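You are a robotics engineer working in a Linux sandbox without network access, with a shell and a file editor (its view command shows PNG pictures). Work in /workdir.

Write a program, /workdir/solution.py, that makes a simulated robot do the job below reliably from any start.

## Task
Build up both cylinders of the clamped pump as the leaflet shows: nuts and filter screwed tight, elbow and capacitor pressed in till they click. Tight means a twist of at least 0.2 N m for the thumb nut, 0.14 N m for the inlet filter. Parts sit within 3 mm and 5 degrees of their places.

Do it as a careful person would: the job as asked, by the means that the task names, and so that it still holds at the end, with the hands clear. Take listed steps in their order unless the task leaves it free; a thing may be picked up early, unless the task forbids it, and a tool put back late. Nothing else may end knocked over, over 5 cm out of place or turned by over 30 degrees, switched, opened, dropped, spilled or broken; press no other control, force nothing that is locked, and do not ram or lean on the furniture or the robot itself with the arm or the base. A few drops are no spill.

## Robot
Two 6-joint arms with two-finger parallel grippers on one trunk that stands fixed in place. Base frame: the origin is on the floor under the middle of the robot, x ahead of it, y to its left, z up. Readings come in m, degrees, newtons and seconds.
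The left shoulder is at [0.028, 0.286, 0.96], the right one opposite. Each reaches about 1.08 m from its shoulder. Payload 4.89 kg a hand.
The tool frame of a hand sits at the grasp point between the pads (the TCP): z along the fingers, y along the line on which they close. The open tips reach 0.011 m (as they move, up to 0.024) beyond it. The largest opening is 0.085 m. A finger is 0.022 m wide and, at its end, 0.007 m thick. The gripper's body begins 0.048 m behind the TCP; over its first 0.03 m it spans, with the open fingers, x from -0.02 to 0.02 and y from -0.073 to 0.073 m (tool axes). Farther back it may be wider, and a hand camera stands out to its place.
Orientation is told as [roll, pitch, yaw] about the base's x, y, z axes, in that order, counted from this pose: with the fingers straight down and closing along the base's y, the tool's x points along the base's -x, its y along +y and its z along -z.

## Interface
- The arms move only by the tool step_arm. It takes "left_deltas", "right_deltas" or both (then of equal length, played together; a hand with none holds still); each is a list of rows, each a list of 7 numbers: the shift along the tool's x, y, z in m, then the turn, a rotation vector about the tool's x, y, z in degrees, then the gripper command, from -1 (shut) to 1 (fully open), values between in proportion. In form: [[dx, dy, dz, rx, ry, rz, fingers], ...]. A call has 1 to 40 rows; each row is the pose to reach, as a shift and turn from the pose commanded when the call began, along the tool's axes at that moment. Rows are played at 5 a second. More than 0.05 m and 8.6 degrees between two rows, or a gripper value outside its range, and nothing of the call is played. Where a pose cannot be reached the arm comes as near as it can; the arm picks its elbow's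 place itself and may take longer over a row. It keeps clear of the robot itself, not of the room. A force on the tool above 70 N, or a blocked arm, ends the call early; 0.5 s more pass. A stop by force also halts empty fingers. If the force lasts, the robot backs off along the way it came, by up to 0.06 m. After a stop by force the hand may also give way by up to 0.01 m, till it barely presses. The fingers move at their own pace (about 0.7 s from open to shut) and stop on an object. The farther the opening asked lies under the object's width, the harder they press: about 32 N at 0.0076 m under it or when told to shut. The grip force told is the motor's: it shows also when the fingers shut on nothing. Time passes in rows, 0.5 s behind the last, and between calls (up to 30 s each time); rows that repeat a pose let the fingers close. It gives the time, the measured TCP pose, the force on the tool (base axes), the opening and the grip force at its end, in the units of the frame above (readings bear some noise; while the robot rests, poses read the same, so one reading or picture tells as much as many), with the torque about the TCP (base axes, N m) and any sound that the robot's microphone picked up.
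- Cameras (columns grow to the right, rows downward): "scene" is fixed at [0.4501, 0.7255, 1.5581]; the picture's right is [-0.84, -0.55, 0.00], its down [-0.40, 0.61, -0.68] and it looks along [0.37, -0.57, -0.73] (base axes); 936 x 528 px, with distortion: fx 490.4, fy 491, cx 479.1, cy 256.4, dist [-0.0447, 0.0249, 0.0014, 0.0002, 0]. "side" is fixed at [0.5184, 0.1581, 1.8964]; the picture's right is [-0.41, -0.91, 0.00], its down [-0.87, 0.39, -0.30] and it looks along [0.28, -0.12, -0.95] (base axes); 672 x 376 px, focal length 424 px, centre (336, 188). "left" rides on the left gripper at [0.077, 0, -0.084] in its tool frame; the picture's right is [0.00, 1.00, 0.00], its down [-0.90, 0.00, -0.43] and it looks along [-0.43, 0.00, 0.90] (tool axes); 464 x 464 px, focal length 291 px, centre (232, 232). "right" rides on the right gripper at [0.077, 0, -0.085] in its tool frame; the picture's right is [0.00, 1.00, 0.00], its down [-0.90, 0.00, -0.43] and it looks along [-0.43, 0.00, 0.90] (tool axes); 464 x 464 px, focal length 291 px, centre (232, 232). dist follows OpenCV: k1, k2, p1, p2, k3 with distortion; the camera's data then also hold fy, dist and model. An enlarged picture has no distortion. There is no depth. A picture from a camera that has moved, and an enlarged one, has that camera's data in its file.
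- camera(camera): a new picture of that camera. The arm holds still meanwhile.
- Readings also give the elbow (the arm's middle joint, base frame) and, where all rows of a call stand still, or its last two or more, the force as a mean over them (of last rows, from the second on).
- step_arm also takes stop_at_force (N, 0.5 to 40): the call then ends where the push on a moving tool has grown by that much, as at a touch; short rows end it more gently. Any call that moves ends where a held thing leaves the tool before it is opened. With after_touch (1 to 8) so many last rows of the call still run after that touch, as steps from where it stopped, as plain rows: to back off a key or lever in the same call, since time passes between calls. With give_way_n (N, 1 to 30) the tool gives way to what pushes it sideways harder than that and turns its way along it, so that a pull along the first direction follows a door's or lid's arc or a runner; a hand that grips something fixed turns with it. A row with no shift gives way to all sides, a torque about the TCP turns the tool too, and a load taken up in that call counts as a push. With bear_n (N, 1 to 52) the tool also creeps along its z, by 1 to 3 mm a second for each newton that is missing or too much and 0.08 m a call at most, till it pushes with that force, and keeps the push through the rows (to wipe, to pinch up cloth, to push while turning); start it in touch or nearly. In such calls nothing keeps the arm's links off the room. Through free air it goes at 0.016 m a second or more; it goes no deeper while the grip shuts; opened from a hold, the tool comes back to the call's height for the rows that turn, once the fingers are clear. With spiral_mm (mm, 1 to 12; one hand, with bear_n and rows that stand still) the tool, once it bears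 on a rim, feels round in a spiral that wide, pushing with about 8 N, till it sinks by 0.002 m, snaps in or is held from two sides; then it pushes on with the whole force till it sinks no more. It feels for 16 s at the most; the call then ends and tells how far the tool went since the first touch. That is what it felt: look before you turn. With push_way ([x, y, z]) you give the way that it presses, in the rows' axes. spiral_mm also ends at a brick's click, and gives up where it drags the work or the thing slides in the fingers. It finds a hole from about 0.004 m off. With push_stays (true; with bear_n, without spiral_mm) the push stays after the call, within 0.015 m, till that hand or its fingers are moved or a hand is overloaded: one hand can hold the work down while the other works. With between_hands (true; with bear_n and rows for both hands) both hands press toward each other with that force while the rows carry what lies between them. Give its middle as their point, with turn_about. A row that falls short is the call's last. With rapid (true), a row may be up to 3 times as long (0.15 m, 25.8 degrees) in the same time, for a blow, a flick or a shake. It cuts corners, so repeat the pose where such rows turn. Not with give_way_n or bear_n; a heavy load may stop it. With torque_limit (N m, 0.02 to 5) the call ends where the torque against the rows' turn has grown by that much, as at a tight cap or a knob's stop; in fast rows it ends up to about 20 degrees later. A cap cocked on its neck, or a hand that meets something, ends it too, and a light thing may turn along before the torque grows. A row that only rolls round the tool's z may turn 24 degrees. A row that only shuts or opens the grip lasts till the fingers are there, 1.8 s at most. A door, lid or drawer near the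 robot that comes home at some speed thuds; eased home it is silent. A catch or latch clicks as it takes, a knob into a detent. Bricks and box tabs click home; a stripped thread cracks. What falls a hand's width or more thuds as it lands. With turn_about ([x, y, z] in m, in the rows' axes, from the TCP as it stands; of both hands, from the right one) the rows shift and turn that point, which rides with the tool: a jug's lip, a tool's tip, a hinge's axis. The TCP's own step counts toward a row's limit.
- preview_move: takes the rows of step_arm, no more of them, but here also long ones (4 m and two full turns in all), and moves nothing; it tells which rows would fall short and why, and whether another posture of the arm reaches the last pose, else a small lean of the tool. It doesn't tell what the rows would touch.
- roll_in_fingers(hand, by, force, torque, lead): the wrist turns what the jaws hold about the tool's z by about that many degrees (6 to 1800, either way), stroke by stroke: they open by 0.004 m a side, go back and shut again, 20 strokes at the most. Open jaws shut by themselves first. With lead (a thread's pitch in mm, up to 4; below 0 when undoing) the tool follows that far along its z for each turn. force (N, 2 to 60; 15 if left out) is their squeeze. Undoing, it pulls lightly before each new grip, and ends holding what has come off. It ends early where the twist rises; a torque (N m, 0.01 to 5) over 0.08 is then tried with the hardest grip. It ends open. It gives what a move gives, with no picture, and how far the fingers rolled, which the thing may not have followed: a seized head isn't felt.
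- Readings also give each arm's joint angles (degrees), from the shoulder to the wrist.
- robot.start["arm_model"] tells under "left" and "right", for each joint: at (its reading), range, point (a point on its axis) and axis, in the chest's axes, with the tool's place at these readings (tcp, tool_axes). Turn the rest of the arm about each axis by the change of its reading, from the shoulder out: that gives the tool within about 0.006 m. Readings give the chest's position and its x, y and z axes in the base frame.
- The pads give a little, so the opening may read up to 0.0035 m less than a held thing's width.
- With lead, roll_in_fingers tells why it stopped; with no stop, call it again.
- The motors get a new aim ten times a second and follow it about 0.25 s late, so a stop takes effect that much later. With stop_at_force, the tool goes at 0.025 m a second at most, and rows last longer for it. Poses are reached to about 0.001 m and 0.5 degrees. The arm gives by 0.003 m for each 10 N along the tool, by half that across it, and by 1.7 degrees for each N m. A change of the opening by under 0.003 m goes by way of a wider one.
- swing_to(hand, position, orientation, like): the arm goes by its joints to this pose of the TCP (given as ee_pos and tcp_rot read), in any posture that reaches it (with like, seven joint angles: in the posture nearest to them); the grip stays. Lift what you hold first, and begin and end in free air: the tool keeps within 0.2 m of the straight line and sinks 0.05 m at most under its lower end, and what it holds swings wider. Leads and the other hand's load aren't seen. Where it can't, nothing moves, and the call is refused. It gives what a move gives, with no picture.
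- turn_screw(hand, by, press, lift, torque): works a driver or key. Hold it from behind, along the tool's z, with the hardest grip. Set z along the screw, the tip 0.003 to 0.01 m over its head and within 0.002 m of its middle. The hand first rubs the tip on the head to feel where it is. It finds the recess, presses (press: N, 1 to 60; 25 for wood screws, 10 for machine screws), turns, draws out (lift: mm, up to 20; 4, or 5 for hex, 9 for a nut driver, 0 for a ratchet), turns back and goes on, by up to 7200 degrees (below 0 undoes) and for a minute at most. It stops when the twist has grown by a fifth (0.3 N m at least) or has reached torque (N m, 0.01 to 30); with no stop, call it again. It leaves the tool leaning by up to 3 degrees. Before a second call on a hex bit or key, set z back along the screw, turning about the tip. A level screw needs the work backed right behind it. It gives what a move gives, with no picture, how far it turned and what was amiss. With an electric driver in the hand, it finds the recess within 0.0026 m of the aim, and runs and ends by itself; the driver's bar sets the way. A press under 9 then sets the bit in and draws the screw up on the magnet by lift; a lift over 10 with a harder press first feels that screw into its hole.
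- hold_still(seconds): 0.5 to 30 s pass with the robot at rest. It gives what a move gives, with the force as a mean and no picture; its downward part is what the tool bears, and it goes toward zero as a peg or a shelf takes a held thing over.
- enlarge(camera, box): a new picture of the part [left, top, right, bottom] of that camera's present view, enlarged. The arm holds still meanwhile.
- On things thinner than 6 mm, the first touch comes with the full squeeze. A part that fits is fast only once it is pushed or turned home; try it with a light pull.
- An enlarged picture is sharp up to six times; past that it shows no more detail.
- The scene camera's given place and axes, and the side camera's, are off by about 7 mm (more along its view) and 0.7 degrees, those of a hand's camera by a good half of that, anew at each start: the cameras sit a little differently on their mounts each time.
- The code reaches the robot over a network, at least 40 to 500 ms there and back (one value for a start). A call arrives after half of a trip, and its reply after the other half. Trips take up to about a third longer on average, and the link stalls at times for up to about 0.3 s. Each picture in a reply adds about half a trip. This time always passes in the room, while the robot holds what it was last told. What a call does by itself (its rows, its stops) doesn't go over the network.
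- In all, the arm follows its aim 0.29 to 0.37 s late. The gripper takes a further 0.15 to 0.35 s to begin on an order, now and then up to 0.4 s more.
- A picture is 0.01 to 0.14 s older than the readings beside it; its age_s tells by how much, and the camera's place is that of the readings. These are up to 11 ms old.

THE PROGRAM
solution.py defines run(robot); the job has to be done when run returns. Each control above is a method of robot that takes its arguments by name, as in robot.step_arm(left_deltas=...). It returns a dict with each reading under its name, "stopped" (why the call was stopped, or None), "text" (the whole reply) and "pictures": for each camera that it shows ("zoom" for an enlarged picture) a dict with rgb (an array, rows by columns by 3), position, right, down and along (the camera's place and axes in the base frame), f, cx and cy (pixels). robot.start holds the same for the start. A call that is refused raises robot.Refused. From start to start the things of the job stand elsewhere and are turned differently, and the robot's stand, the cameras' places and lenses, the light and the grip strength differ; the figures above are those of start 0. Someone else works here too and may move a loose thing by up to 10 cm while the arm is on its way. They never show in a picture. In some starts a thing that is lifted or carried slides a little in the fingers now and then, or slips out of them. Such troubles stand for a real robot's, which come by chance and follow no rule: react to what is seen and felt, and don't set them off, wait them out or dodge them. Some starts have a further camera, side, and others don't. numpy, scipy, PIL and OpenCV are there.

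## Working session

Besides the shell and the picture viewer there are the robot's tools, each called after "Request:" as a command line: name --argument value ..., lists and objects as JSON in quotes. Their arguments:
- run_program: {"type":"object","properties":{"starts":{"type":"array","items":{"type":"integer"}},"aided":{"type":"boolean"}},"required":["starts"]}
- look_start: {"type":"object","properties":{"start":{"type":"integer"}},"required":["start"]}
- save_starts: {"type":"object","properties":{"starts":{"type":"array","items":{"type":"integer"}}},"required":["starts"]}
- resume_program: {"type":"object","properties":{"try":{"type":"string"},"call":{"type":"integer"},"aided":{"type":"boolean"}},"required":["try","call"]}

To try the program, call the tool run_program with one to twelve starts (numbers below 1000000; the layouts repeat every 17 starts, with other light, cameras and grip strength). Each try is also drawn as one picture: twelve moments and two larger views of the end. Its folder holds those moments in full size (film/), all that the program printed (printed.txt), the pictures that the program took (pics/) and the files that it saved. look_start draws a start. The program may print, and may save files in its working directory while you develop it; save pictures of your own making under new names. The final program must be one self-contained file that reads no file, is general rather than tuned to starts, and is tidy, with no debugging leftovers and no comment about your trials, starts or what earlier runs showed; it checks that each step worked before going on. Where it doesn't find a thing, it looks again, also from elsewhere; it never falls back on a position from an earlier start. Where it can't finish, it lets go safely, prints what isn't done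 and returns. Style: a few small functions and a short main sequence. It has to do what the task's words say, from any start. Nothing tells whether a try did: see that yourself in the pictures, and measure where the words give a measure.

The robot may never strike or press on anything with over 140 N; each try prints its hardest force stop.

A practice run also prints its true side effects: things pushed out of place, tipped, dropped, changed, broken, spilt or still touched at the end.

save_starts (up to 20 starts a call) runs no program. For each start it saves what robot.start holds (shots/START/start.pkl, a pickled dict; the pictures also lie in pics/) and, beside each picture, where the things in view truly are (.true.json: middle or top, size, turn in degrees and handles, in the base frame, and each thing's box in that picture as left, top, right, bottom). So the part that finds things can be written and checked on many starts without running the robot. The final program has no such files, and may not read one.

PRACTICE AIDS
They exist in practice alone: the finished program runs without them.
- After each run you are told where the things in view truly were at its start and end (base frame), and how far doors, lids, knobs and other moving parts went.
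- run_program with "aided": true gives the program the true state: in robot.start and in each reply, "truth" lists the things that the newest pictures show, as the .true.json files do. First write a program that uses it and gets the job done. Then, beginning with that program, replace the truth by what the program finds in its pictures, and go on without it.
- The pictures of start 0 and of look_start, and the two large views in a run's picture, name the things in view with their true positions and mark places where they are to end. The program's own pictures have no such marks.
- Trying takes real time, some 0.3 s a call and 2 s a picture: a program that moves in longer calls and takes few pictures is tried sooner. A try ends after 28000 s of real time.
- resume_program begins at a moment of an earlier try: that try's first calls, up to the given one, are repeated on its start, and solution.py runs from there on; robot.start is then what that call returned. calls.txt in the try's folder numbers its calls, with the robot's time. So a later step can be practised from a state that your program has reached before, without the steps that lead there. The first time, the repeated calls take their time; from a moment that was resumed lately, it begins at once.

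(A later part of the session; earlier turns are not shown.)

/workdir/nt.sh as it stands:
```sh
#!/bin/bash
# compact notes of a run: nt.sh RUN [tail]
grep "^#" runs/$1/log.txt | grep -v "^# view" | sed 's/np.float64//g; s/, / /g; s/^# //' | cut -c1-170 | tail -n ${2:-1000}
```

```bash
cd /workdir && cat src/h_hands.py src/x_run.py src/z_dev.py
```

```text
# ---------------------------------------------------------------- picking up and putting on

FIRM, SLID = (MM, 0.4 * MM, 0.2 * MM, 0.3, 1, 0.3), (MM, 0.4 * MM, 2 * MM, 0.3, 4, 0.3)      # a part's play in the fingers


def lies_as(name, frame, goal, shift, turn):
    """Whether a part lies as in this pose, or in one that looks the same."""
    step = KINDS[name].turns or 1
    return close_to(frame @ spun(step * round(yaw_of(np.linalg.solve(frame, goal)) / step)), goal, shift, turn)


def seen_in_hand(view, name, tool, held, width):
    """How a part lies in the fingers, where its weight can slide it down the pads and turn it on them.
    Gives the share of its edges that show, and its pose in the tool's frame."""
    before, pads, bar = tool @ held, tool @ pose(UP * 0.013), UP * KINDS[name].bar * MM

    def tried(start, play):
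        between_pads = [(view, edge) for edge in edges_of(name, start, view)
                        if abs((outline(view, edge, start)[0] - tool[:3, 3]) @ tool[:3, 1]).min() < width / 2]
        frame, seen = fit(between_pads, start, play, 3 * MM, axes=tool)
        change = between(pads, frame @ np.linalg.solve(before, pads))
        slide = pads[:3, :3] @ change[:3] / MM
        doubt = 0.025 * np.linalg.norm([*slide[:2], max(slide[2], -0.3 * slide[2])]) + 0.003 * np.linalg.norm(change[3:])
        return (2 * seen.mean() + seen.min()) / 3 - doubt, seen.mean(), frame

    def likeliest(starts, play):
        return max((tried(start, play) for start in starts), key=lambda each: each[0])

    if bar.any():
        before = likeliest([before @ pose(bar, (0, roll, 0)) @ pose(-bar) for roll in range(-16, 17, 2)], FIRM)[2]
    found = firm = tried(before, FIRM)
    if firm[1] < 0.5 or not close_to(before, firm[2], 1.2, 2):
        slid = likeliest((raised(pads @ pose((way * turn / 10 * MM, 0, 0), (0, turn, 0)) @ np.linalg.solve(pads, before), -drop * MM)
                          for way, drop, turn in product((-1, 0, 1), (0, 4, 8), range(-60, 61, 12))), SLID)
        found = slid if slid[0] > firm[0] + 0.05 else firm
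    return found[1], np.linalg.solve(tool, found[2])


class Job:
    """One part's way from where it lies to where a plan takes it."""

    def __init__(self, bench, plan):
        self.bench, self.plan, self.room = bench, plan, Room(bench, plan.part)
        self.arm, self.part, self.name, self.seat = plan.arm, plan.part, plan.part.name, plan.seat
        self.end = plan.end
        self.held = np.linalg.inv(plan.hold.tool)       # the part's pose in the tool's frame
        self.lifted = False
        self.fast = not (plan.seat.click or plan.seat.twist)

    def look(self, frame):
        return self.arm.look(middle_of(self.name, frame), size_of(self.name) + 0.015)

    def tool(self, height):
        """The tool's pose with the part so many mm over the end of its way."""
        return raised(self.end, height * MM) @ np.linalg.inv(self.held)

    def height(self):
        note("at", (between(self.end, self.arm.now @ self.held) * [1e3, 1e3, 1e3, 1, 1, 1]).round(1), self.arm.force, self.arm.sounds)
        return (self.arm.now - self.tool(0))[2, 3] / MM

    def tips(self, tool):
        """The height of the lowest corner of the finger tips."""
        width = self.plan.hold.width
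        return carry(tool, list(product((-0.011, 0.011), (-width / 2, width / 2), [tip_reach(width)])))[:, 2].min()

    def feel_grip(self):
        if abs(self.arm.gap - self.plan.hold.width) > 0.0023 or "left the tool" in (self.arm.reply["stopped"] or ""):
            raise Trouble(f"the fingers have no hold on the {self.name}")

    def guarded(self, goal, stride, force):
        """A move with the part in the hand that ends at a touch. Tells whether there was one."""
        stopped = self.arm.move(goal, stride=stride, stop_at_force=force)
        self.feel_grip()
        return stopped is not None

    def reach(self):
        """Brings the open fingers round the part, with two looks on the way. Gives its pose as they close on it."""
        arm, hold, known = self.arm, self.plan.hold, self.part.frame
        arm.opening = hold.opening
        self.part.failed += (self.plan.start @ hold.tool,)
        self.bench.travel(arm, hover(arm, self.plan.start @ hold.tool))
        view = self.look(known)
        frame = find_near(view, self.name, known)
        if frame is None:
            frame = still_there(view, self.name, known)
        keep(view, "spot " + self.name, name=self.name, frame=known, found=[(0, frame)] * (frame is not None), truth=arm.robot.truth, tool=arm.now)
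        if frame is None or not close_to(known, frame, 8, 8):
            raise Trouble(f"the {self.name} is not where it was")
        self.part.frame, start = frame, frame @ np.linalg.solve(known, self.plan.start)
        tool = start @ hold.tool
        depth = part_solid(self.name, frame)[:, 2].max() - self.tips(tool)
        arm.settle(backed(tool, depth + 0.01), 1.2 * MM)
        view = self.look(frame)
        seen = shares(sights_of(self.name, frame, view), frame, 2 * MM)
        keep(view, "near " + self.name, name=self.name, frame=frame, found=[(seen.mean(), frame)], truth=arm.robot.truth, tool=arm.now)
        note("near", seen.round(2))
        if seen.mean() < 0.3:
            raise Trouble(f"the {self.name} is no longer under the hand")
        if not arm.move(tool, stride=0.003, stop_at_force=5):
            arm.settle(tool, 0.7 * MM)
        elif (arm.now - tool)[2, 3] > max((depth - 0.009) * (tilt_of(frame) < 45), 0.0055):
            raise Trouble(f"the hand met something on its way to the {self.name}")
        return start

    def pick(self):
        """Closes the fingers on the part. A thin one is held gently, so that it does not spring away,
        and where the tips have met what it lies on, they bear on that as they close."""
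        arm, thin, frame = self.arm, KINDS[self.name].thin, self.reach()
        opening = self.plan.hold.width - 0.004 if thin else 0
        if thin and arm.reply["stopped"]:
            arm.bear_down(12, 3)
            arm.opening = opening
            arm.bear_down(12, 7)
        else:
            arm.grip(opening)
        self.feel_grip()
        self.held[(0, 2), 3] = np.linalg.solve(arm.now, frame)[(0, 2), 3]
        if self.seat.twist and any(lies_as(self.name, frame, self.bench.pump @ seat.frame, 7, 10) for seat in LEAFLET if seat.twist):
            self.unscrew()

    def lift(self, margin):
        """Lifts the part clear of what it rests on. Gives the rest of its way."""
        arm, self.lifted = self.arm, True
        way = self.room.route(arm, self.held, self.tool(0), margin)
        rise = [arm.drawn_in(raised(arm.aim, height)) for height in np.linspace(0, (way[0] - arm.aim)[2, 3], 5)[1:]]
        if arm.move(*rise, stride=0.006, stop_at_force=12):
            raise Trouble(f"the {self.name} did not come up with the hand")
        return way

    def turn_toward(self, ends):
        """Chooses among these ends by how the part now lies in the fingers. Tells whether one can be reached."""
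        _, end = self.room.safest(self.arm, replace(self.plan.hold, tool=np.linalg.inv(self.held)), ends)
        self.end = self.end if end is None else end
        return end is not None

    def see_grip(self):
        """Sees how the part lies in the fingers. Tells whether it has kept its place in them."""
        self.feel_grip()
        view, before = self.look(self.arm.now @ self.held), self.held
        share, held = seen_in_hand(view, self.name, self.arm.now, before, self.plan.hold.width)
        keep(view, "hand " + self.name, name=self.name, frame=self.arm.now @ before, found=[(share, self.arm.now @ held)], tool=self.arm.now, truth=self.arm.robot.truth)
        note("in hand", self.name, share, (between(before, held) * [1e3, 1e3, 1e3, 1, 1, 1]).round(1), near_truth(self.arm.robot.truth, self.name, self.arm.now @ held))
        if share < 0.33:
            raise Trouble(f"the {self.name} lies askew in the fingers")
        self.held = held
        if self.seat.twist and not self.plan.stop and (abs(held[0, 3]) > 1.8 * MM or tilt_of(held) < 176):
            raise Trouble(f"the {self.name} is off the hand's axis")
        if close_to(before, held, 3, 3):
            return True
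        if not self.turn_toward(likenesses(self.name, self.end)):
            raise Trouble(f"the {self.name} has slid too far in the fingers")
        return False

    def bring(self):
        """Carries the part over the end of its way, and follows how it slides in the fingers."""
        self.lift(0.015)
        self.see_grip()
        for _ in range(3):
            self.arm.go(*self.room.route(self.arm, self.held, self.tool(0), 0.015), stride=0.02)
            if self.see_grip():
                return
        raise Trouble(f"the {self.name} keeps sliding in the fingers")

    def put_on(self):
        arm, seat = self.arm, self.seat
        free = max(0.7 - (self.tips(self.tool(0)) - self.end[2, 3]) / MM, 0)    # tips that reach under a thin part let it fall this far
        arm.settle(self.tool(self.height()), 1.5 * MM)
        if self.guarded(self.tool(seat.entry + 2.5), 0.005, 6):
            raise Trouble(f"the {self.name} met something over its seat")
        arm.settle(self.tool(seat.entry + 2.5), 0.4 * MM)
        self.height()
        arm.sounds = []
        if not self.guarded(self.tool(seat.entry - 4), 0.001, 3):
            self.guarded(self.tool(free or -2), 0.002, 4)
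        if self.height() > free + 1.5 or seat.click and "snap" not in arm.sounds:
            arm.bear_down(10, 3, spiral_mm=3)
            self.feel_grip()
        if seat.click:
            self.press()
        elif seat.twist:
            self.screw()
        elif self.height() > free + 3.2:
            keep(self.look(self.end), "blocked " + self.name, name=self.name, frame=self.end, found=[], truth=arm.robot.truth)
            raise Trouble(f"the {self.name} did not go down")

    def press(self):
        for force in (12, 20, 28):
            if "snap" not in self.arm.sounds and self.height() < 5:
                self.guarded(raised(self.arm.aim, -0.012), 0.001, force)
        self.fast = "snap" in self.arm.sounds
        self.height()
        if not self.fast:
            raise Trouble(f"the {self.name} did not click")

    def screw(self):
        if self.height() > self.seat.entry + 0.5:
            raise Trouble(f"the {self.name} did not find its thread")
        self.lifted, turns = False, 0
        for _ in range(9):
            more, twist = self.arm.twist(by=1800, lead=self.seat.pitch, torque=1.4 * self.seat.twist)
            turns += more
            note("turns", turns, twist, self.height())
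            if twist > 1.1 * self.seat.twist:
                self.fast = turns * self.seat.pitch > 2.5
                return

    def unscrew(self):
        for _ in range(4):
            self.arm.twist(by=-1800, lead=-self.seat.pitch, torque=0.6)
            if self.arm.reply["stopped"]:
                break
        self.arm.grip(0)
        self.feel_grip()

    def set_down(self):
        """Lowers what the fingers hold till it rests on something."""
        for height, stride in ((0.003, 0.002), (-0.004, 0.0007)):
            drop = self.bench.top + height - lowest(self.name, self.arm.now @ self.held)
            if self.arm.move(raised(self.arm.aim, drop), stride=stride, stop_at_force=2.5):
                break

    def let_go(self):
        arm = self.arm
        if arm.opening < self.plan.hold.opening - SPARE / 2:
            arm.grip(max(arm.gap, self.plan.hold.width) + SPARE)
        tool = arm.aim
        arm.move(backed(tool, 0.035), stride=0.007)
        arm.go(hover(arm, tool))

    def do(self):
        self.pick()
        self.bring()
        self.part.failed = ()
        if self.plan.stop:
            self.set_down()
        else:
            try:
                self.put_on()
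            except Trouble as trouble:
                note("TROUBLE once", trouble)
                self.bring()
                self.put_on()
        self.part.frame = self.end
        self.let_go()

    def back_out(self):
        """Leaves the hand empty and in free air. What it still holds it lowers onto a bare place."""
        if self.lifted and self.arm.holds_something():
            with suppress(Trouble):
                if any(self.turn_toward(stops) for _, stops in stops_for(self.bench, self.part, self.seat)):
                    self.arm.go(*self.lift(0.04), stride=0.02)
        if self.lifted and self.arm.holds_something():
            self.set_down()
            frame = self.arm.now @ self.held
            self.part.frame = raised(frame, max(0, self.bench.top - lowest(self.name, frame)))
        elif self.lifted:
            self.part.frame = pose((*self.arm.now[:2, 3], self.bench.top))
        self.let_go()

    def in_place(self):
        """Whether the part is seen where it was left, from where the hand is or else from above.
        After a grip that did not work, it has to show plainly."""
        frame, least = self.part.frame, 0.75 if self.part.failed else 0.45
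        view = self.look(frame)
        keep(view, "done " + self.name, name=self.name, frame=frame, found=[(0, frame)], truth=self.arm.robot.truth, seat=not self.plan.stop)
        note("done", near_truth(self.arm.robot.truth, self.name, frame))
        if still_there(view, self.name, frame, least) is not None:
            return True
        view = self.bench.look_at(middle_of(self.name, frame), 0.25, size_of(self.name) + 0.02)
        keep(view, "done " + self.name, name=self.name, frame=frame, found=[(0, frame)], truth=self.arm.robot.truth, seat=not self.plan.stop)
        return still_there(view, self.name, frame, least) is not None

    def follow_up(self):
        """Searches for the part if it is not where it was left, and notes whether it is fitted."""
        bench, part = self.bench, self.part
        if not self.in_place():
            bench.parts.remove(part)
            part.frame = track_down(bench, self.name, part.frame)
            bench.parts.append(part)
        part.fitted = self.fast and lies_as(self.name, part.frame, bench.pump @ self.seat.frame, 3, 5)


class Grab(Job):
    """A part is taken as it lies to a bare place. How it sits in the fingers does not matter."""

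    def feel_grip(self):
        if self.arm.gap < self.arm.opening + 0.0015:
            raise Trouble(f"the fingers have no hold on the {self.name}")

    def bring(self):
        self.arm.go(*self.lift(0.03), stride=0.02)


class Shove(Job):
    """A part is pushed into the open with the shut fingers."""

    def do(self):
        arm, tool = self.arm, self.plan.start @ self.plan.hold.tool
        arm.opening = 0
        self.bench.travel(arm, hover(arm, tool))
        arm.settle(backed(tool, 0.035), 1.2 * MM)
        arm.move(tool, stride=0.002, stop_at_force=5)
        arm.move(pose((self.end - self.plan.start)[:3, 3]) @ arm.aim, stride=0.004, stop_at_force=12)
        self.part.frame, self.part.failed = self.end, ()
        self.let_go()


def attempt(bench, plan):
    """Carries out a plan, and tells whether the part is on its seat after that."""
    note("PLAN", plan.part.name, plan.arm.name, round(plan.cost, 1), "SHOVE" if not plan.hold.width else "GRAB" if plan.hold.rough else "STOP" if plan.stop else "seat", "lean", round(180 - tilt_of(plan.start @ plan.hold.tool)), round(180 - tilt_of(plan.end @ plan.hold.tool)), plan.start[:3, 3].round(3), "tilt", round(tilt_of(plan.start)), round(tilt_of(plan.end)), plan.arm.reply["clock"])
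    job = (Shove if not plan.hold.width else Grab if plan.hold.rough else Job)(bench, plan)
    try:
        job.do()
    except Trouble as trouble:
        print(f"trying again: {trouble}")
        note("TROUBLE", trouble)
        scene(bench)
        job.back_out()
    job.follow_up()
    return plan.part.fitted


def move_aside(bench, part, seat):
    for _ in range(5):
        plan = detour(bench, [part], seat)
        if not plan.part:
            return
        attempt(bench, plan)
        if plan.hold.width and apart(part.frame, plan.end) < 0.02:
            return


def build(bench, seat):
    if not bench.loose(seat.name):
        bench.parts.append(Part(seat.name, track_down(bench, seat.name, bench.pump), SURE))
    if not any(attempt(bench, choose(bench, seat)) for _ in range(12)):
        raise Trouble(f"the {seat.name} did not go on")


def prepare(bench):
    """Finds the pump and the parts, and moves aside those that the growing pump would wall in."""
    find_pump(bench)
    feel_height(bench)
    nearer = bench.nearer_arm(bench.pump)
    bench.pump = {arm: calibrate(bench, arm) for arm in sorted(bench.arms, key=lambda arm: arm is not nearer)}[nearer]
    note("pump", bench.pump[:3, 3], yaw_of(bench.pump))
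    survey(bench)
    note("known", len(bench.known()))
    snapshot(bench, 99)
    for part, seat in walled_in(bench):
        move_aside(bench, part, seat)


def run(robot):
    robot = Logged(robot)
    bench, done = restore(robot, RESUME) if RESUME else (Bench(robot), 0)
    try:
        if not RESUME:
            prepare(bench)
        for seat in LEAFLET[done:UNTIL]:
            snapshot(bench, done)
            build(bench, seat)
            done += 1
    except (Trouble, robot.Refused) as trouble:
        print(f"{trouble}; not put on: {', '.join(seat.name for seat in LEAFLET[done:])}")
        note("GAVE UP", trouble)
    with suppress(Trouble, robot.Refused):
        bench.park()
    note("END", done, bench.arms[0].reply["clock"], bench.arms[1].reply["clock"])
import pickle, os, time
_K = [0]
_LOG = open("log.txt", "a")
def _fmt(a):
    return " ".join(str(np.round(x, 4).tolist()) if isinstance(x, (np.ndarray, float)) else str(x) for x in a)
def note(*a):
    _LOG.write("# " + _fmt(a) + "\n"); _LOG.flush()
def keep(view, tag, **more):
    _K[0] += 1
    os.makedirs("views", exist_ok=True)
    ok, png = cv2.imencode(".png", view.rgb)
    note("view", _K[0], tag)
    pickle.dump(dict(png=png, camera=view.camera, f=view.focal, middle=view.middle, tag=tag, **more), open("views/%03d_%s.pkl" % (_K[0], tag.replace(" ", "_")), "wb"))
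class Logged:
    def __init__(self, robot):
        self._r, self.start, self.Refused, self._n = robot, robot.start, robot.Refused, 0
        self.truth = robot.start.get("truth")
    def __getattr__(self, name):
        def call(**given):
            reply = getattr(self._r, name)(**given)
            self._n += 1
            self.truth = reply.get("truth", self.truth)
            short = {k: (f"{len(v)} rows, last {np.round(v[-1], 4).tolist()}" if k.endswith("deltas") else v) for k, v in given.items()}
            hand = given.get("hand") or given.get("camera") or next((k[:-7] for k in given if k.endswith("deltas")), "left")
            other = "right" if hand == "left" else "left"
            lines = [l for l in reply["text"].split("\n") if l.strip() and not l.startswith((other + "_", "chest", hand + "_elbow", "truth"))]
            _LOG.write(f"[{self._n}] {name} {short}\n" + ("" if name == "enlarge" else "    " + " | ".join(l.replace(hand + "_", "") for l in lines)[:1200] + "\n")); _LOG.flush()
            return reply
        return call
def near_truth(truth, name, frame):
    things = (truth.get("things", []) if isinstance(truth, dict) else truth) or []
    mid = carry(frame, UP * {"plate": 9.5, "keeper": 3.5}.get(name, KINDS[name].size[2] / 2) * MM)
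    near = [t for t in things if name.split()[-1] == t["name"].split()[-1]]
    if not near:
        return ""
    t = min(near, key=lambda t: np.linalg.norm(t["centre"] - mid))
    return f"TRUE {((t['centre'] - mid) * 1e3).round().astype(int).tolist()} t{t['tilt']}"
def scene(bench):
    p = bench.robot.camera(camera="scene")["pictures"]["scene"]
    keep(View(p, camera_of(p)), "trouble", truth=bench.robot.truth)
def snapshot(bench, done):
    arms = [{k: v for k, v in vars(a).items() if k not in ("robot", "reply")} for a in bench.arms]
    rest = {k: v for k, v in vars(bench).items() if k not in ("robot", "arms", "busy", "parts")}
    state = dict(arms=arms, rest=rest, busy=[bench.arms.index(a) for a in bench.busy], parts=[vars(p) for p in bench.parts], done=done, n=bench.robot._n)
    pickle.dump(state, open(f"state_{done:02d}_{bench.robot._n}.pkl", "wb"))
def restore(robot, path):
    state = pickle.load(open(path, "rb"))
    bench = Bench.__new__(Bench)
    vars(bench).update(state["rest"], robot=robot, arms=[], parts=[Part(**p) for p in state["parts"]])
    for a in state["arms"]:
        arm = Arm.__new__(Arm)
        vars(arm).update(a, robot=robot)
        arm.read(robot.start)
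        arm.aim = arm.now
        bench.arms.append(arm)
    bench.busy = [bench.arms[k] for k in state["busy"]]
    robot._n = state["n"]
    return bench, state["done"]
```

```bash
cd /workdir && cat ev.sh && ./ev.sh 031_start55 | cut -c1-220 | head -80
```

```text
#!/bin/bash
# terse events of a run: ev.sh RUN
./nt.sh $1 | awk '/^PLAN/{if(bad||after)printf "%s",buf; after=bad; bad=0; buf=""} /TROUBLE|^examine|GAVE|DROP|SHOVE|GRAB/{bad=1} /^PLAN|TROUBLE|^examine|GAVE|DROP|END/{ if($1=="examine" && $3<0.45){weak++; next}; buf=buf (weak? "("weak" weak) ":"") substr($0,1,125) "\n"; weak=0} END{if(bad||after)printf "%s",buf}' | sed -E 's/([0-9]\.[0-9]{3})[0-9]/\1/g'
PLAN capacitor right 0.5 seat lean 7 7 [0.632 -0.16 0.72] tilt 0 0 126.8
TROUBLE the capacitor did not come up with the hand
examine capacitor 0.716 [0.627 -0.173 0.735] tilt 90.000 low -0.0 
examine capacitor 0.788 [0.627 -0.173 0.735] tilt 90.000 low -0.0 
PLAN capacitor right 5.6 seat lean 45 45 [0.628 -0.174 0.735] tilt 90 0 180.0
PLAN sleeve right 0.6 seat lean 0 0 [0.631 0.078 0.72] tilt 0 0 235.8
TROUBLE the sleeve is no longer under the hand
examine sleeve 0.619 [0.633 0.141 0.72] tilt 0.000 low 0.0 TRUE [0 0 0] t0
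examine sleeve 1.096 [0.633 0.141 0.72] tilt 0.0 low 0.0 TRUE [0 0 0] t0
PLAN sleeve right 0.6 seat lean 0 0 [0.633 0.142 0.72] tilt 0 0 268.4
PLAN plate right 0.4 seat lean 0 0 [0.716 0.172 0.72] tilt 0 0 348.4
DROP plate 0.047 [-26.0 117.0 233.0]
TROUBLE the fingers have no hold on the plate
(5 weak) examine plate 0.811 [0.762 0.213 0.738] tilt 160.471 low -0.000 TRUE [0 0 1] t160
PLAN plate right 0.7 seat lean 0 0 [0.66 -0.349 0.72] tilt 0 0 590.1
PLAN plate right 20.5 STOP lean 42 52 [0.762 0.214 0.738] tilt 160 90 642.3
TROUBLE the plate lies askew in the fingers
examine plate 0.717 [0.781 0.225 0.739] tilt 160.336 low 0.000 TRUE [0 0 0] t160
examine plate 0.740 [0.782 0.225 0.739] tilt 159.937 low 0.000 TRUE [0 0 -1] t160
PLAN plate left 20.9 STOP lean 48 45 [0.782 0.226 0.74] tilt 160 90 107.8
PLAN outlet head right 1.1 seat lean 0 0 [0.679 -0.489 0.72] tilt 0 0 1017.8
TROUBLE the fingers have no hold on the outlet head
examine outlet head 0.881 [0.672 -0.491 0.72] tilt 0.000 low -0.0 TRUE [0 0 0] t0
PLAN outlet head right 1.1 seat lean 0 0 [0.672 -0.491 0.72] tilt 0 0 1140.7
TROUBLE the right arm did not arrive (stopped in row 20 (right hand): the held thing left the tool; the commanded pose is now
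examine outlet head 0.950 [0.719 -0.333 0.72] tilt 0.000 low -0.0 TRUE [0 0 0] t0
PLAN outlet head right 0.8 seat lean 0 0 [0.719 -0.333 0.72] tilt 0 0 1193.2
PLAN nut left 0.7 seat lean 0 0 [0.641 -0.01 0.72] tilt 0 0 1104.7
DROP nut 0.055 [-40.0 55.0 238.0]
TROUBLE the fingers have no hold on the nut
(3 weak) examine nut 0.989 [0.752 0.004 0.912] tilt 14.576 low 0.190 TRUE [0 1 0] t15
PLAN nut left 0.7 seat lean 15 0 [0.753 0.005 0.912] tilt 15 0 1409.6
PLAN elbow right 1.2 seat lean 7 7 [0.917 -0.091 0.72] tilt 0 0 1290.0
DROP elbow 0.044 [50.0 -62.0 250.0]
TROUBLE the fingers have no hold on the elbow
(48 weak) GAVE UP the elbow was not found
DROP lay filter (90 0 0)
PLAN filter left 6.1 STOP lean 45 45 [0.919 0.028 0.72] tilt 0 90 3133.5
PLAN filter left 0.5 seat lean 0 0 [0.683 0.525 0.72] tilt 0 0 4172.0
TROUBLE the filter did not come up with the hand
examine filter 0.565 [0.679 0.520 0.736] tilt 90.0 low 0.0 
examine filter 0.585 [0.678 0.520 0.736] tilt 89.999 low 0.0 
(3 weak) examine filter 0.504 [0.678 0.520 0.736] tilt 89.999 low -0.0 
(36 weak) GAVE UP the filter was not found
END 19 4558.6 5097.9
```

```bash
cd /workdir && cat exp/drops2.py && cat vs.py && ls runs/031_start55 runs/031_start55/film
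```

```text
_bring = Job.bring
DROP = {}


def bring(self):
    far = None if self.plan.stop else DROP.pop(self.name, None)
    if far is None:
        return _bring(self)
    self.lift(0.015)
    self.see_grip()
    way = self.room.route(self.arm, self.held, self.tool(0), 0.015)
    cut = max(1, next((k for k, t in enumerate(way) if apart(t, way[-1]) <= far), len(way) - 1))
    self.arm.go(*way[:cut], stride=0.02)
    note("DROP", self.name, far, (carry(np.linalg.inv(self.bench.pump), self.arm.now[:3, 3]) * 1e3).round())
    self.arm.opening = self.plan.hold.width + 0.006
    self.arm.move(*way[cut - 1:cut + 2], stride=0.02)
    self.arm.grip(0)
    self.feel_grip()


Job.bring = bring


def lay(bench, seat, turns):
    """Puts a part into an odd attitude, and hides its twin."""
    part = min(bench.loose(seat.name), key=lambda part: apart(part.frame, pose(bench.nearer_arm(part.frame).base)))
    for turn in turns:
        spots = list(free_spots(bench, part, bench.nearer_arm(part.frame)))
        plan = Room(bench, part).plan([resting(part.name, spot, turn, yaw) for spot in spots for yaw in range(0, 360, 30)])
        note("DROP lay", seat.name, turn)
        if not plan.part:
            return
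        attempt(bench, replace(plan, seat=seat, stop=True))


LAYS = {"plate": [[SIDE, OVER]], "elbow": [[EDGE], [OTHER_EDGE], [SIDE], [EDGE, OVER]], "filter": [[SIDE], [SIDE, OVER]], "sleeve": [[SIDE]], "keeper": [[EDGE]]}


def run(robot):
    rng = np.random.default_rng(int(abs(sum(robot.start["left_joint angles"]) + robot.start["pictures"]["scene"]["position"][0]) * 1e4))
    robot = Logged(robot)
    bench, done = restore(robot, RESUME) if RESUME else (Bench(robot), 0)
    if not RESUME:
        prepare(bench)
    for done, seat in list(enumerate(LEAFLET))[done:UNTIL]:
        if done in (14, 15, 16) or robot._n > 1150:
            continue
        snapshot(bench, done)
        try:
            if rng.random() < {4: 0.45, 17: 0.6, 18: 0.4, 2: 0.15, 8: 0.15}.get(done, 0):
                ways = LAYS[seat.name]
                lay(bench, seat, ways[rng.integers(len(ways))])
            elif rng.random() < {"capacitor": 0.15, "elbow": 0.9, "filter": 0.8, "pipe": 0.6, "nut": 0.7, "sleeve": 0.1, "plate": 0.15}.get(seat.name, 0.35):
                DROP[seat.name] = rng.uniform(0.0, 0.11)
            build(bench, seat)
        except (Trouble, robot.Refused) as trouble:
            note("GAVE UP", trouble)
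            snapshot(bench, 50 + done)
            if seat.name in ("sleeve", "plate", "inlet head", "outlet head"):
                break
    with suppress(Trouble, robot.Refused):
        bench.park()
    note("END", done, bench.arms[0].reply["clock"], bench.arms[1].reply["clock"])
from tv import *
# usage: vs.py cols scale run:num,num ...
g=load_src('a_head.py','b_shapes.py','c_vision.py')
ims=[]
for a in sys.argv[3:]:
    run,nums=a.split(':')
    for n in nums.split(','):
        raw=n.endswith('x'); n=n.rstrip('x')
        import glob
        f=glob.glob(f'runs/{run}/views/{int(n):03d}_*')[0].split('/')[-1][:-4]
        v=[v for v in load_views(g,run,f) ][0]
        found=[(m,fr) for m,fr in v.info.get('found',[]) if fr is not None]
        im=draw(g,v,[] if raw else [('',g['edges_of'](v.info['name'],fr,v),fr) for m,fr in found])
        if im.shape[0]!=464: im=cv2.resize(im[:,200:728],(464,464))
        cv2.putText(im,run[-7:]+' '+f+''.join(' %.2f'%m for m,_ in found),(3,14),0,0.5,(255,255,0),1,cv2.LINE_AA)
        ims.append(im)
tile(ims,int(sys.argv[1]),'/workdir/tmp/v.png',float(sys.argv[2]))
runs/031_start55:
calls.txt
film
film.png
log.txt
pics
printed.txt
solution.py
state_00_52.pkl
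state_01_113.pkl
state_02_157.pkl
state_03_178.pkl
state_04_259.pkl
state_05_346.pkl
state_06_367.pkl
state_07_393.pkl
state_08_414.pkl
state_09_440.pkl
state_10_461.pkl
state_11_486.pkl
state_12_509.pkl
state_13_582.pkl
state_17_672.pkl
state_18_1016.pkl
state_67_1016.pkl
state_68_1333.pkl
state_99_52.pkl
views

runs/031_start55/film:
00_0s.png
01_91s.png
02_213s.png
03_540s.png
04_917s.png
05_1238s.png
06_1645s.png
07_2366s.png
08_3097s.png
09_3889s.png
10_4410s.png
11_5098s.png
```

```bash
cd /workdir && ls runs/031_start55/views | awk -F_ '{print}' | grep -n -E "track|trouble" | tail -80 | tr '\n' ' '; grep -n -E "^# (DROP|GAVE|TROUBLE|PLAN)" runs/031_start55/log.txt | tail -12; cat runs/031_start55/printed.txt | tail -20
```

```text
44:044_track_sleeve.pkl 60:060_trouble.pkl 65:065_track_plate.pkl 66:066_track_plate.pkl 75:075_track_plate.pkl 86:086_trouble.pkl 91:091_track_plate.pkl 142:142_trouble.pkl 150:150_trouble.pkl 168:168_trouble.pkl 173:173_track_nut.pkl 178:178_track_nut.pkl 189:189_trouble.pkl 194:194_track_elbow.pkl 195:195_track_elbow.pkl 202:202_track_elbow.pkl 209:209_track_elbow.pkl 212:212_track_elbow.pkl 221:221_track_elbow.pkl 230:230_track_elbow.pkl 233:233_track_elbow.pkl 236:236_track_elbow.pkl 237:237_track_elbow.pkl 238:238_track_elbow.pkl 247:247_track_elbow.pkl 248:248_track_elbow.pkl 249:249_track_elbow.pkl 250:250_track_elbow.pkl 255:255_track_elbow.pkl 258:258_track_elbow.pkl 261:261_track_elbow.pkl 262:262_track_elbow.pkl 263:263_track_elbow.pkl 264:264_track_elbow.pkl 265:265_track_elbow.pkl 266:266_track_elbow.pkl 267:267_track_elbow.pkl 272:272_track_elbow.pkl 277:277_track_elbow.pkl 282:282_track_elbow.pkl 289:289_track_elbow.pkl 296:296_track_elbow.pkl 305:305_track_elbow.pkl 312:312_track_elbow.pkl 317:317_track_elbow.pkl 320:320_track_elbow.pkl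 333:333_trouble.pkl 338:338_track_filter.pkl 341:341_track_filter.pkl 344:344_track_filter.pkl 349:349_track_filter.pkl 352:352_track_filter.pkl 357:357_track_filter.pkl 360:360_track_filter.pkl 365:365_track_filter.pkl 368:368_track_filter.pkl 371:371_track_filter.pkl 376:376_track_filter.pkl 377:377_track_filter.pkl 386:386_track_filter.pkl 387:387_track_filter.pkl 390:390_track_filter.pkl 397:397_track_filter.pkl 400:400_track_filter.pkl 401:401_track_filter.pkl 404:404_track_filter.pkl 405:405_track_filter.pkl 408:408_track_filter.pkl 411:411_track_filter.pkl 414:414_track_filter.pkl 415:415_track_filter.pkl 424:424_track_filter.pkl 427:427_track_filter.pkl 430:430_track_filter.pkl 431:431_track_filter.pkl 432:432_track_filter.pkl 437:437_track_filter.pkl 438:438_track_filter.pkl 441:441_track_filter.pkl 448:448_track_filter.pkl 1475:# TROUBLE the fingers have no hold on the nut
1553:# PLAN nut left 0.7 seat lean 15 0 [0.753, 0.005, 0.912] tilt 15 0 1409.6
1622:# PLAN elbow right 1.2 seat lean 7 7 [0.917, -0.091, 0.72] tilt 0 0 1290.0
1654:# DROP elbow 0.0443 [50.0, -62.0, 250.0]
1659:# TROUBLE the fingers have no hold on the elbow
2500:# GAVE UP the elbow was not found
2501:# DROP lay filter (90, 0, 0)
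2502:# PLAN filter left 6.1 STOP lean 45 45 [0.919, 0.028, 0.72] tilt 0 90 3133.5
2551:# PLAN filter left 9.1 STOP lean 45 45 [0.845, 0.414, 0.736] tilt 90 0 4139.8
2594:# PLAN filter left 0.5 seat lean 0 0 [0.683, 0.525, 0.72] tilt 0 0 4172.0
2613:# TROUBLE the filter did not come up with the hand
3332:# GAVE UP the filter was not found
trying again: the capacitor did not come up with the hand
trying again: the sleeve is no longer under the hand
trying again: the fingers have no hold on the plate
trying again: the plate lies askew in the fingers
trying again: the fingers have no hold on the outlet head
trying again: the right arm did not arrive (stopped in row 20 (right hand): the held thing left the tool; the commanded pose is now the measured one)
trying again: the fingers have no hold on the nut
trying again: the fingers have no hold on the elbow
trying again: the filter did not come up with the hand
```

View /workdir/runs/031_start55/film/11_5098s.png

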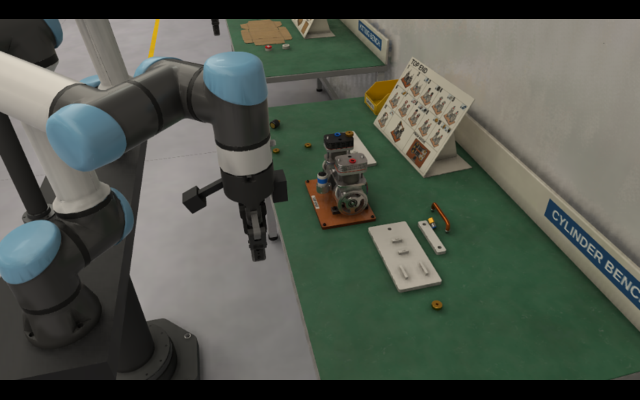

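```bash
cd /workdir && python vs.py 4 0.75 031_start55:194x,195x,202x,209x,212x,221x,230x,233x,334x,335x,336x,337x && sed -n 1659,1900p runs/031_start55/log.txt | grep -E "^# (guess|examine|view)" | cut -c1-130 | head -70
```

```text
# view 189 trouble
# view 190 done elbow
# view 191 done elbow
# view 192 examine elbow
# view 193 examine elbow
# examine elbow 0.2658 [0.8347, -0.1655, 0.7222] tilt 30.0 low 0.0 
# view 194 track elbow
# guess elbow 0.3021 [0.8364, -0.0063, 0.7458] tilt 90.0
# guess elbow 0.3008 [0.8409, -0.0481, 0.738] tilt 0.0
# guess elbow 0.2931 [0.7343, -0.021, 0.7507] tilt 180.0
# guess elbow 0.2921 [0.8497, 0.015, 0.7278] tilt 90.0
# view 195 track elbow
# guess elbow 0.4222 [0.7744, -0.1769, 0.7978] tilt 90.0
# view 196 examine elbow
# view 197 examine elbow
# examine elbow 0.2674 [0.8288, -0.1552, 0.7222] tilt 30.0 low -0.0 
# guess elbow 0.4185 [0.7207, -0.1514, 0.755] tilt 0.0
# view 198 examine elbow
# view 199 examine elbow
# examine elbow 0.3387 [0.7418, -0.1223, 0.7222] tilt 30.0 low -0.0 
# guess elbow 0.4102 [0.7877, -0.1858, 0.7978] tilt 90.0
# guess elbow 0.3908 [0.7274, -0.143, 0.79] tilt 0.0
# view 200 examine elbow
# view 201 examine elbow
# examine elbow 0.222 [0.7195, -0.1313, 0.7777] tilt 30.0 low 0.0555 
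# view 202 track elbow
# guess elbow 0.4765 [0.8348, -0.1513, 0.738] tilt 0.0
# view 203 examine elbow
# view 204 examine elbow
# examine elbow 0.2631 [0.8328, -0.1361, 0.758] tilt 30.0 low 0.0358 
# guess elbow 0.4556 [0.7111, -0.0682, 0.738] tilt 0.0
# view 205 examine elbow
# view 206 examine elbow
# examine elbow 0.2465 [0.7109, -0.0177, 0.7222] tilt 30.0 low 0.0 
# guess elbow 0.439 [0.7285, -0.0663, 0.72] tilt 0.0
# view 207 examine elbow
# view 208 examine elbow
# examine elbow 0.2755 [0.7232, -0.0443, 0.72] tilt 0.0 low -0.0 
# guess elbow 0.4265 [0.7111, -0.0643, 0.7687] tilt 180.0
# view 209 track elbow
# guess elbow 0.444 [0.7157, -0.0345, 0.72] tilt 0.0
# view 210 examine elbow
# view 211 examine elbow
# examine elbow 0.2882 [0.7474, -0.0419, 0.7222] tilt 30.0001 low 0.0 
# guess elbow 0.4266 [0.7174, -0.0497, 0.738] tilt 0.0
# guess elbow 0.4085 [0.8375, -0.1496, 0.7687] tilt 180.0
# guess elbow 0.4006 [0.8342, -0.1546, 0.738] tilt 0.0
# view 212 track elbow
# guess elbow 0.5295 [0.8678, 0.0532, 0.82] tilt 0.0
# view 213 examine elbow
# view 214 examine elbow
# examine elbow 0.2235 [0.8318, 0.0564, 0.7222] tilt 30.0 low 0.0 
# guess elbow 0.5258 [0.7967, -0.0043, 0.915] tilt 0.0
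# view 215 examine elbow
# view 216 examine elbow
# examine elbow 0.2313 [0.8036, 0.0008, 0.9007] tilt 30.0 low 0.1785 
# guess elbow 0.4992 [0.8475, 0.0363, 0.845] tilt 0.0
# view 217 examine elbow
# view 218 examine elbow
# examine elbow 0.2936 [0.872, 0.0164, 0.819] tilt 30.0 low 0.0968 
# guess elbow 0.483 [0.7308, -0.116, 0.88] tilt 0.0
# view 219 examine elbow
# view 220 examine elbow
# examine elbow 0.2453 [0.7296, -0.1156, 0.9027] tilt 30.0001 low 0.1805 
# view 221 track elbow
# guess elbow 0.5556 [0.7459, -0.1416, 0.738] tilt 0.0
# view 222 examine elbow
# view 223 examine elbow
# examine elbow 0.3023 [0.7284, -0.1367, 0.7543] tilt 30.0 low 0.0321 
# guess elbow 0.421 [0.7266, -0.0199, 0.738] tilt 0.0
```

View /workdir/tmp/v.png

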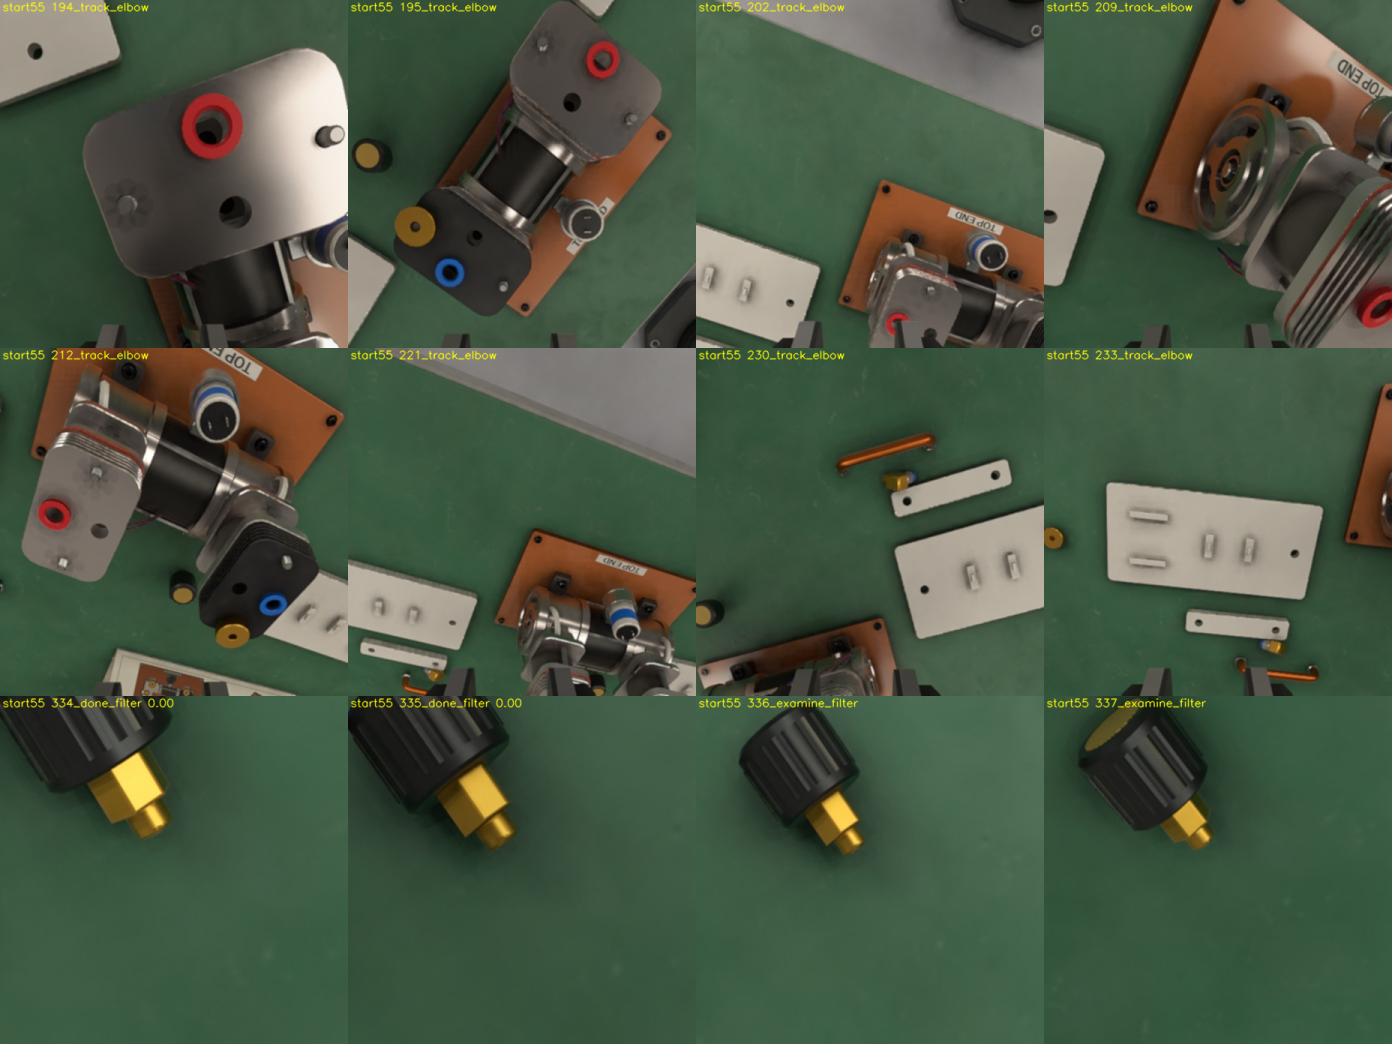

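```bash
cd /workdir && cat pm.py t39.py t46.py | head -120; sed -n 1900,2500p runs/031_start55/log.txt | grep -E "^# (guess|examine|view)" | cut -c1-130 | awk '/view 230/{p=1} p' | head -30; sed -n 2613,2750p runs/031_start55/log.txt | grep -E "^# (guess|examine|view|still)" | cut -c1-130 | head -30
```

```text
from tv import *
import glob
g=load_src('a_head.py','b_shapes.py','c_vision.py','d_arm.py','e_bench.py','f_survey.py','g_plan.py','h_hands.py')
g['note']=g['keep']=g['near_truth']=lambda *a,**k:None
globals().update({k:v for k,v in g.items() if not k.startswith('__')})
np.set_printoptions(suppress=True,linewidth=200,precision=2)
class B:
    top=0.72
    def known(s): return []
K=KINDS['pipe']
def pieces(r=5.75,bar=34.25,bend=14,leg=51.5,c0=10,c1=14,cr=7.3,sr=5,n=3):
    hoops=[carry(pose(np.array([0,leg-bend,bar-bend])*MM,(-a,0,0)),tube(r,0,0,bend)) for a in np.linspace(0,90,n+1)]
    end=[np.vstack(p) for p in zip(hoops,hoops[1:])]+[drum(r,c1,bar-bend,at=(0,leg))]
    feet=[drum(cr,c0,c1,at=(0,leg)),drum(sr,0,c0,at=(0,leg))]
    m=lambda L:L+[p*(1,-1,1) for p in L]
    return [tube(r,bend-leg,leg-bend,bar)]+m(end),m(feet)

def one(f): return load_views(g,f.split('/')[-3],f.split('/')[-1][:-4])[0]
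L,T,H=pickle.load(open('tmp/pipe.pkl','rb'))
lies=[([one(x) for x in fs],f) for fs,f in L]; tops=[(one(x),f) for x,f in T]; hands=[(one(x),f,t) for x,f,t in H]
from pm import *
import time
def state(path):
    st=pickle.load(open(path,'rb'))
    b=Bench.__new__(Bench); vars(b).update(st['rest'],robot=None,arms=[],parts=[Part(**p) for p in st['parts']])
    for a in st['arms']:
        arm=Arm.__new__(Arm); vars(arm).update(a); b.arms.append(arm)
    b.busy=[b.arms[k] for k in st['busy']]
    return b,st['done']
def show(pl,b):
    if not pl.part: return 'NONE'
    t=pl.start@pl.hold.tool; loc=lambda f:(carry(np.linalg.inv(b.pump),f[:3,3])*1e3).round()
    return '%s %s c%.1f lean %d->%d w%d from %s to %s tilt %d->%d tip %s'%('SHOVE' if not pl.hold.width else 'GRAB' if pl.hold.rough else 'STOP' if pl.stop else 'seat',pl.arm.name,pl.cost,180-tilt_of(t),180-tilt_of(pl.end@pl.hold.tool),pl.hold.width*1e3,loc(pl.start),loc(pl.end),tilt_of(pl.start),tilt_of(pl.end),loc(t@pose(UP*tip_reach(pl.hold.width))))
if __name__=='__main__':
    b,d=state(glob.glob('runs/027_start29/state_00_*')[0]); d=17
    t=time.time(); pl=choose(b,LEAFLET[d]); print(show(pl,b),time.time()-t)
    pl.part.frame=pl.end
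    for _ in range(2):
        t=time.time(); pl=choose(b,LEAFLET[d]); print(show(pl,b),time.time()-t); pl.part.frame=pl.end
    b,d=state(glob.glob('runs/027_start22/state_04_*')[0])
    p=b.loose('plate')[0]; b.parts.remove(p)
    vs=[one('runs/027_start22/views/07%d_examine_plate.pkl'%k) for k in (1,2)]
    m,f=recognise(b,'plate',vs,[np.array([0.774,-0.225,z]) for z in (0.72,0.73)],0.086); print(m,f)
    pickle.dump(f,open('tmp/plate22.pkl','wb'))
    p.frame=f; b.parts.append(p)
    t=time.time(); pl=choose(b,LEAFLET[d]); print(show(pl,b),time.time()-t)
from t39 import *
name='plate'
for run,st,ks in [[('029_start26',54,(68,76,102,169)),('029_start30',54,(94,103))],[('029_start30',54,(106,)),('029_start31',54,(249,329)),('027_start22',4,(71,))]][int(sys.argv[1])]:
  b,d=state(glob.glob(f'runs/{run}/state_{st:02d}_*')[0]); b.parts=[p for p in b.parts if p.name!=name]
  for k in ks:
    vs=[one(glob.glob(f'runs/{run}/views/{j:03d}_*')[0]) for j in (k,k+1)]; f=vs[0].info['frame']; mid=middle_of(name,f)
    if k==76: mid=b.on_pump(-0.037,0.03,0.109); f=pose(mid-0.03*UP)
    m,f=recognise(b,name,vs,[np.r_[mid[:2],max(lowest(name,f)+r,b.top)] for r in (-0.008,0.008)],size_of(name)+0.035,attitudes(name,apart(f,b.pump)<0.17))
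    print(run,k,round(m,2),round(tilt_of(f)),[shares(sights_of(name,f,v),f,0.6*MM).round(2) for v in vs],odds(b,name,f))
# view 230 track elbow
# guess elbow 0.5162 [0.9989, -0.2268, 0.738] tilt 0.0
# view 231 examine elbow
# view 232 examine elbow
# examine elbow 0.2827 [1.0002, -0.2308, 0.72] tilt 0.0 low -0.0 
# guess elbow 0.5031 [1.0008, -0.2287, 0.72] tilt 0.0
# guess elbow 0.4999 [1.0008, -0.2287, 0.7687] tilt 180.0
# guess elbow 0.4679 [1.0027, -0.2307, 0.7507] tilt 180.0
# view 233 track elbow
# guess elbow 0.6864 [0.987, -0.2392, 0.738] tilt 0.0
# guess elbow 0.6206 [0.9966, -0.2354, 0.72] tilt 0.0
# view 234 examine elbow
# view 235 examine elbow
# examine elbow 0.3142 [0.9982, -0.2307, 0.72] tilt 0.0 low -0.0 
# guess elbow 0.592 [0.9947, -0.2373, 0.7687] tilt 180.0
# guess elbow 0.5571 [1.0044, -0.2334, 0.7507] tilt 180.0
# view 236 track elbow
# guess elbow 0.471 [0.7075, -0.0394, 0.72] tilt 0.0
# guess elbow 0.4586 [0.7094, -0.0316, 0.738] tilt 0.0
# guess elbow 0.4535 [0.7094, -0.0355, 0.7687] tilt 180.0
# guess elbow 0.4423 [0.7061, -0.0327, 0.7458] tilt 90.0
# view 237 track elbow
# guess elbow 0.4175 [0.7034, -0.0632, 0.7458] tilt 90.0
# guess elbow 0.4125 [0.7071, -0.0556, 0.7687] tilt 180.0
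# guess elbow 0.4086 [0.7141, -0.0712, 0.7278] tilt 90.0
# guess elbow 0.4011 [0.7031, -0.0392, 0.7458] tilt 90.0
# view 238 track elbow
# guess elbow 0.4936 [1.0828, 0.1083, 0.72] tilt 0.0
# view 239 examine elbow
# view 240 examine elbow
# view 333 trouble
# view 334 done filter
# still [0.0, 0.05] [0.6, 0.4, 0.0, -0.0, 0.0, -0.0]
# view 335 done filter
# still [0.06, 0.09] [1.2, 1.4, -0.0, -0.0, 0.0, 0.0]
# view 336 examine filter
# view 337 examine filter
# examine filter 0.5656 [0.6794, 0.5204, 0.736] tilt 90.0 low 0.0 
# view 338 track filter
# guess filter 0.5947 [0.6774, 0.522, 0.736] tilt 90.0
# view 339 examine filter
# view 340 examine filter
# examine filter 0.5852 [0.6788, 0.5205, 0.736] tilt 89.9998 low 0.0 
# guess filter 0.5901 [0.6809, 0.522, 0.754] tilt 90.0
# guess filter 0.2915 [0.6715, 0.5126, 0.785] tilt 180.0
# guess filter 0.246 [0.6715, 0.5178, 0.738] tilt 0.0
# view 341 track filter
# guess filter 0.6658 [0.6867, 0.5205, 0.754] tilt 90.0
# guess filter 0.6126 [0.6798, 0.5205, 0.736] tilt 90.0
# guess filter 0.3906 [0.7569, 0.3264, 0.72] tilt 0.0
# view 342 examine filter
# view 343 examine filter
# examine filter 0.2734 [0.7522, 0.3097, 0.72] tilt 0.0 low -0.0 
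# guess filter 0.3773 [0.6777, 0.5139, 0.767] tilt 180.0
# view 344 track filter
# guess filter 0.6912 [0.7463, 0.3121, 0.72] tilt 0.0
# guess filter 0.6783 [0.7443, 0.3141, 0.738] tilt 0.0
# view 345 examine filter
# view 346 examine filter
# examine filter 0.3072 [0.7507, 0.3081, 0.72] tilt 0.0 low -0.0 
```

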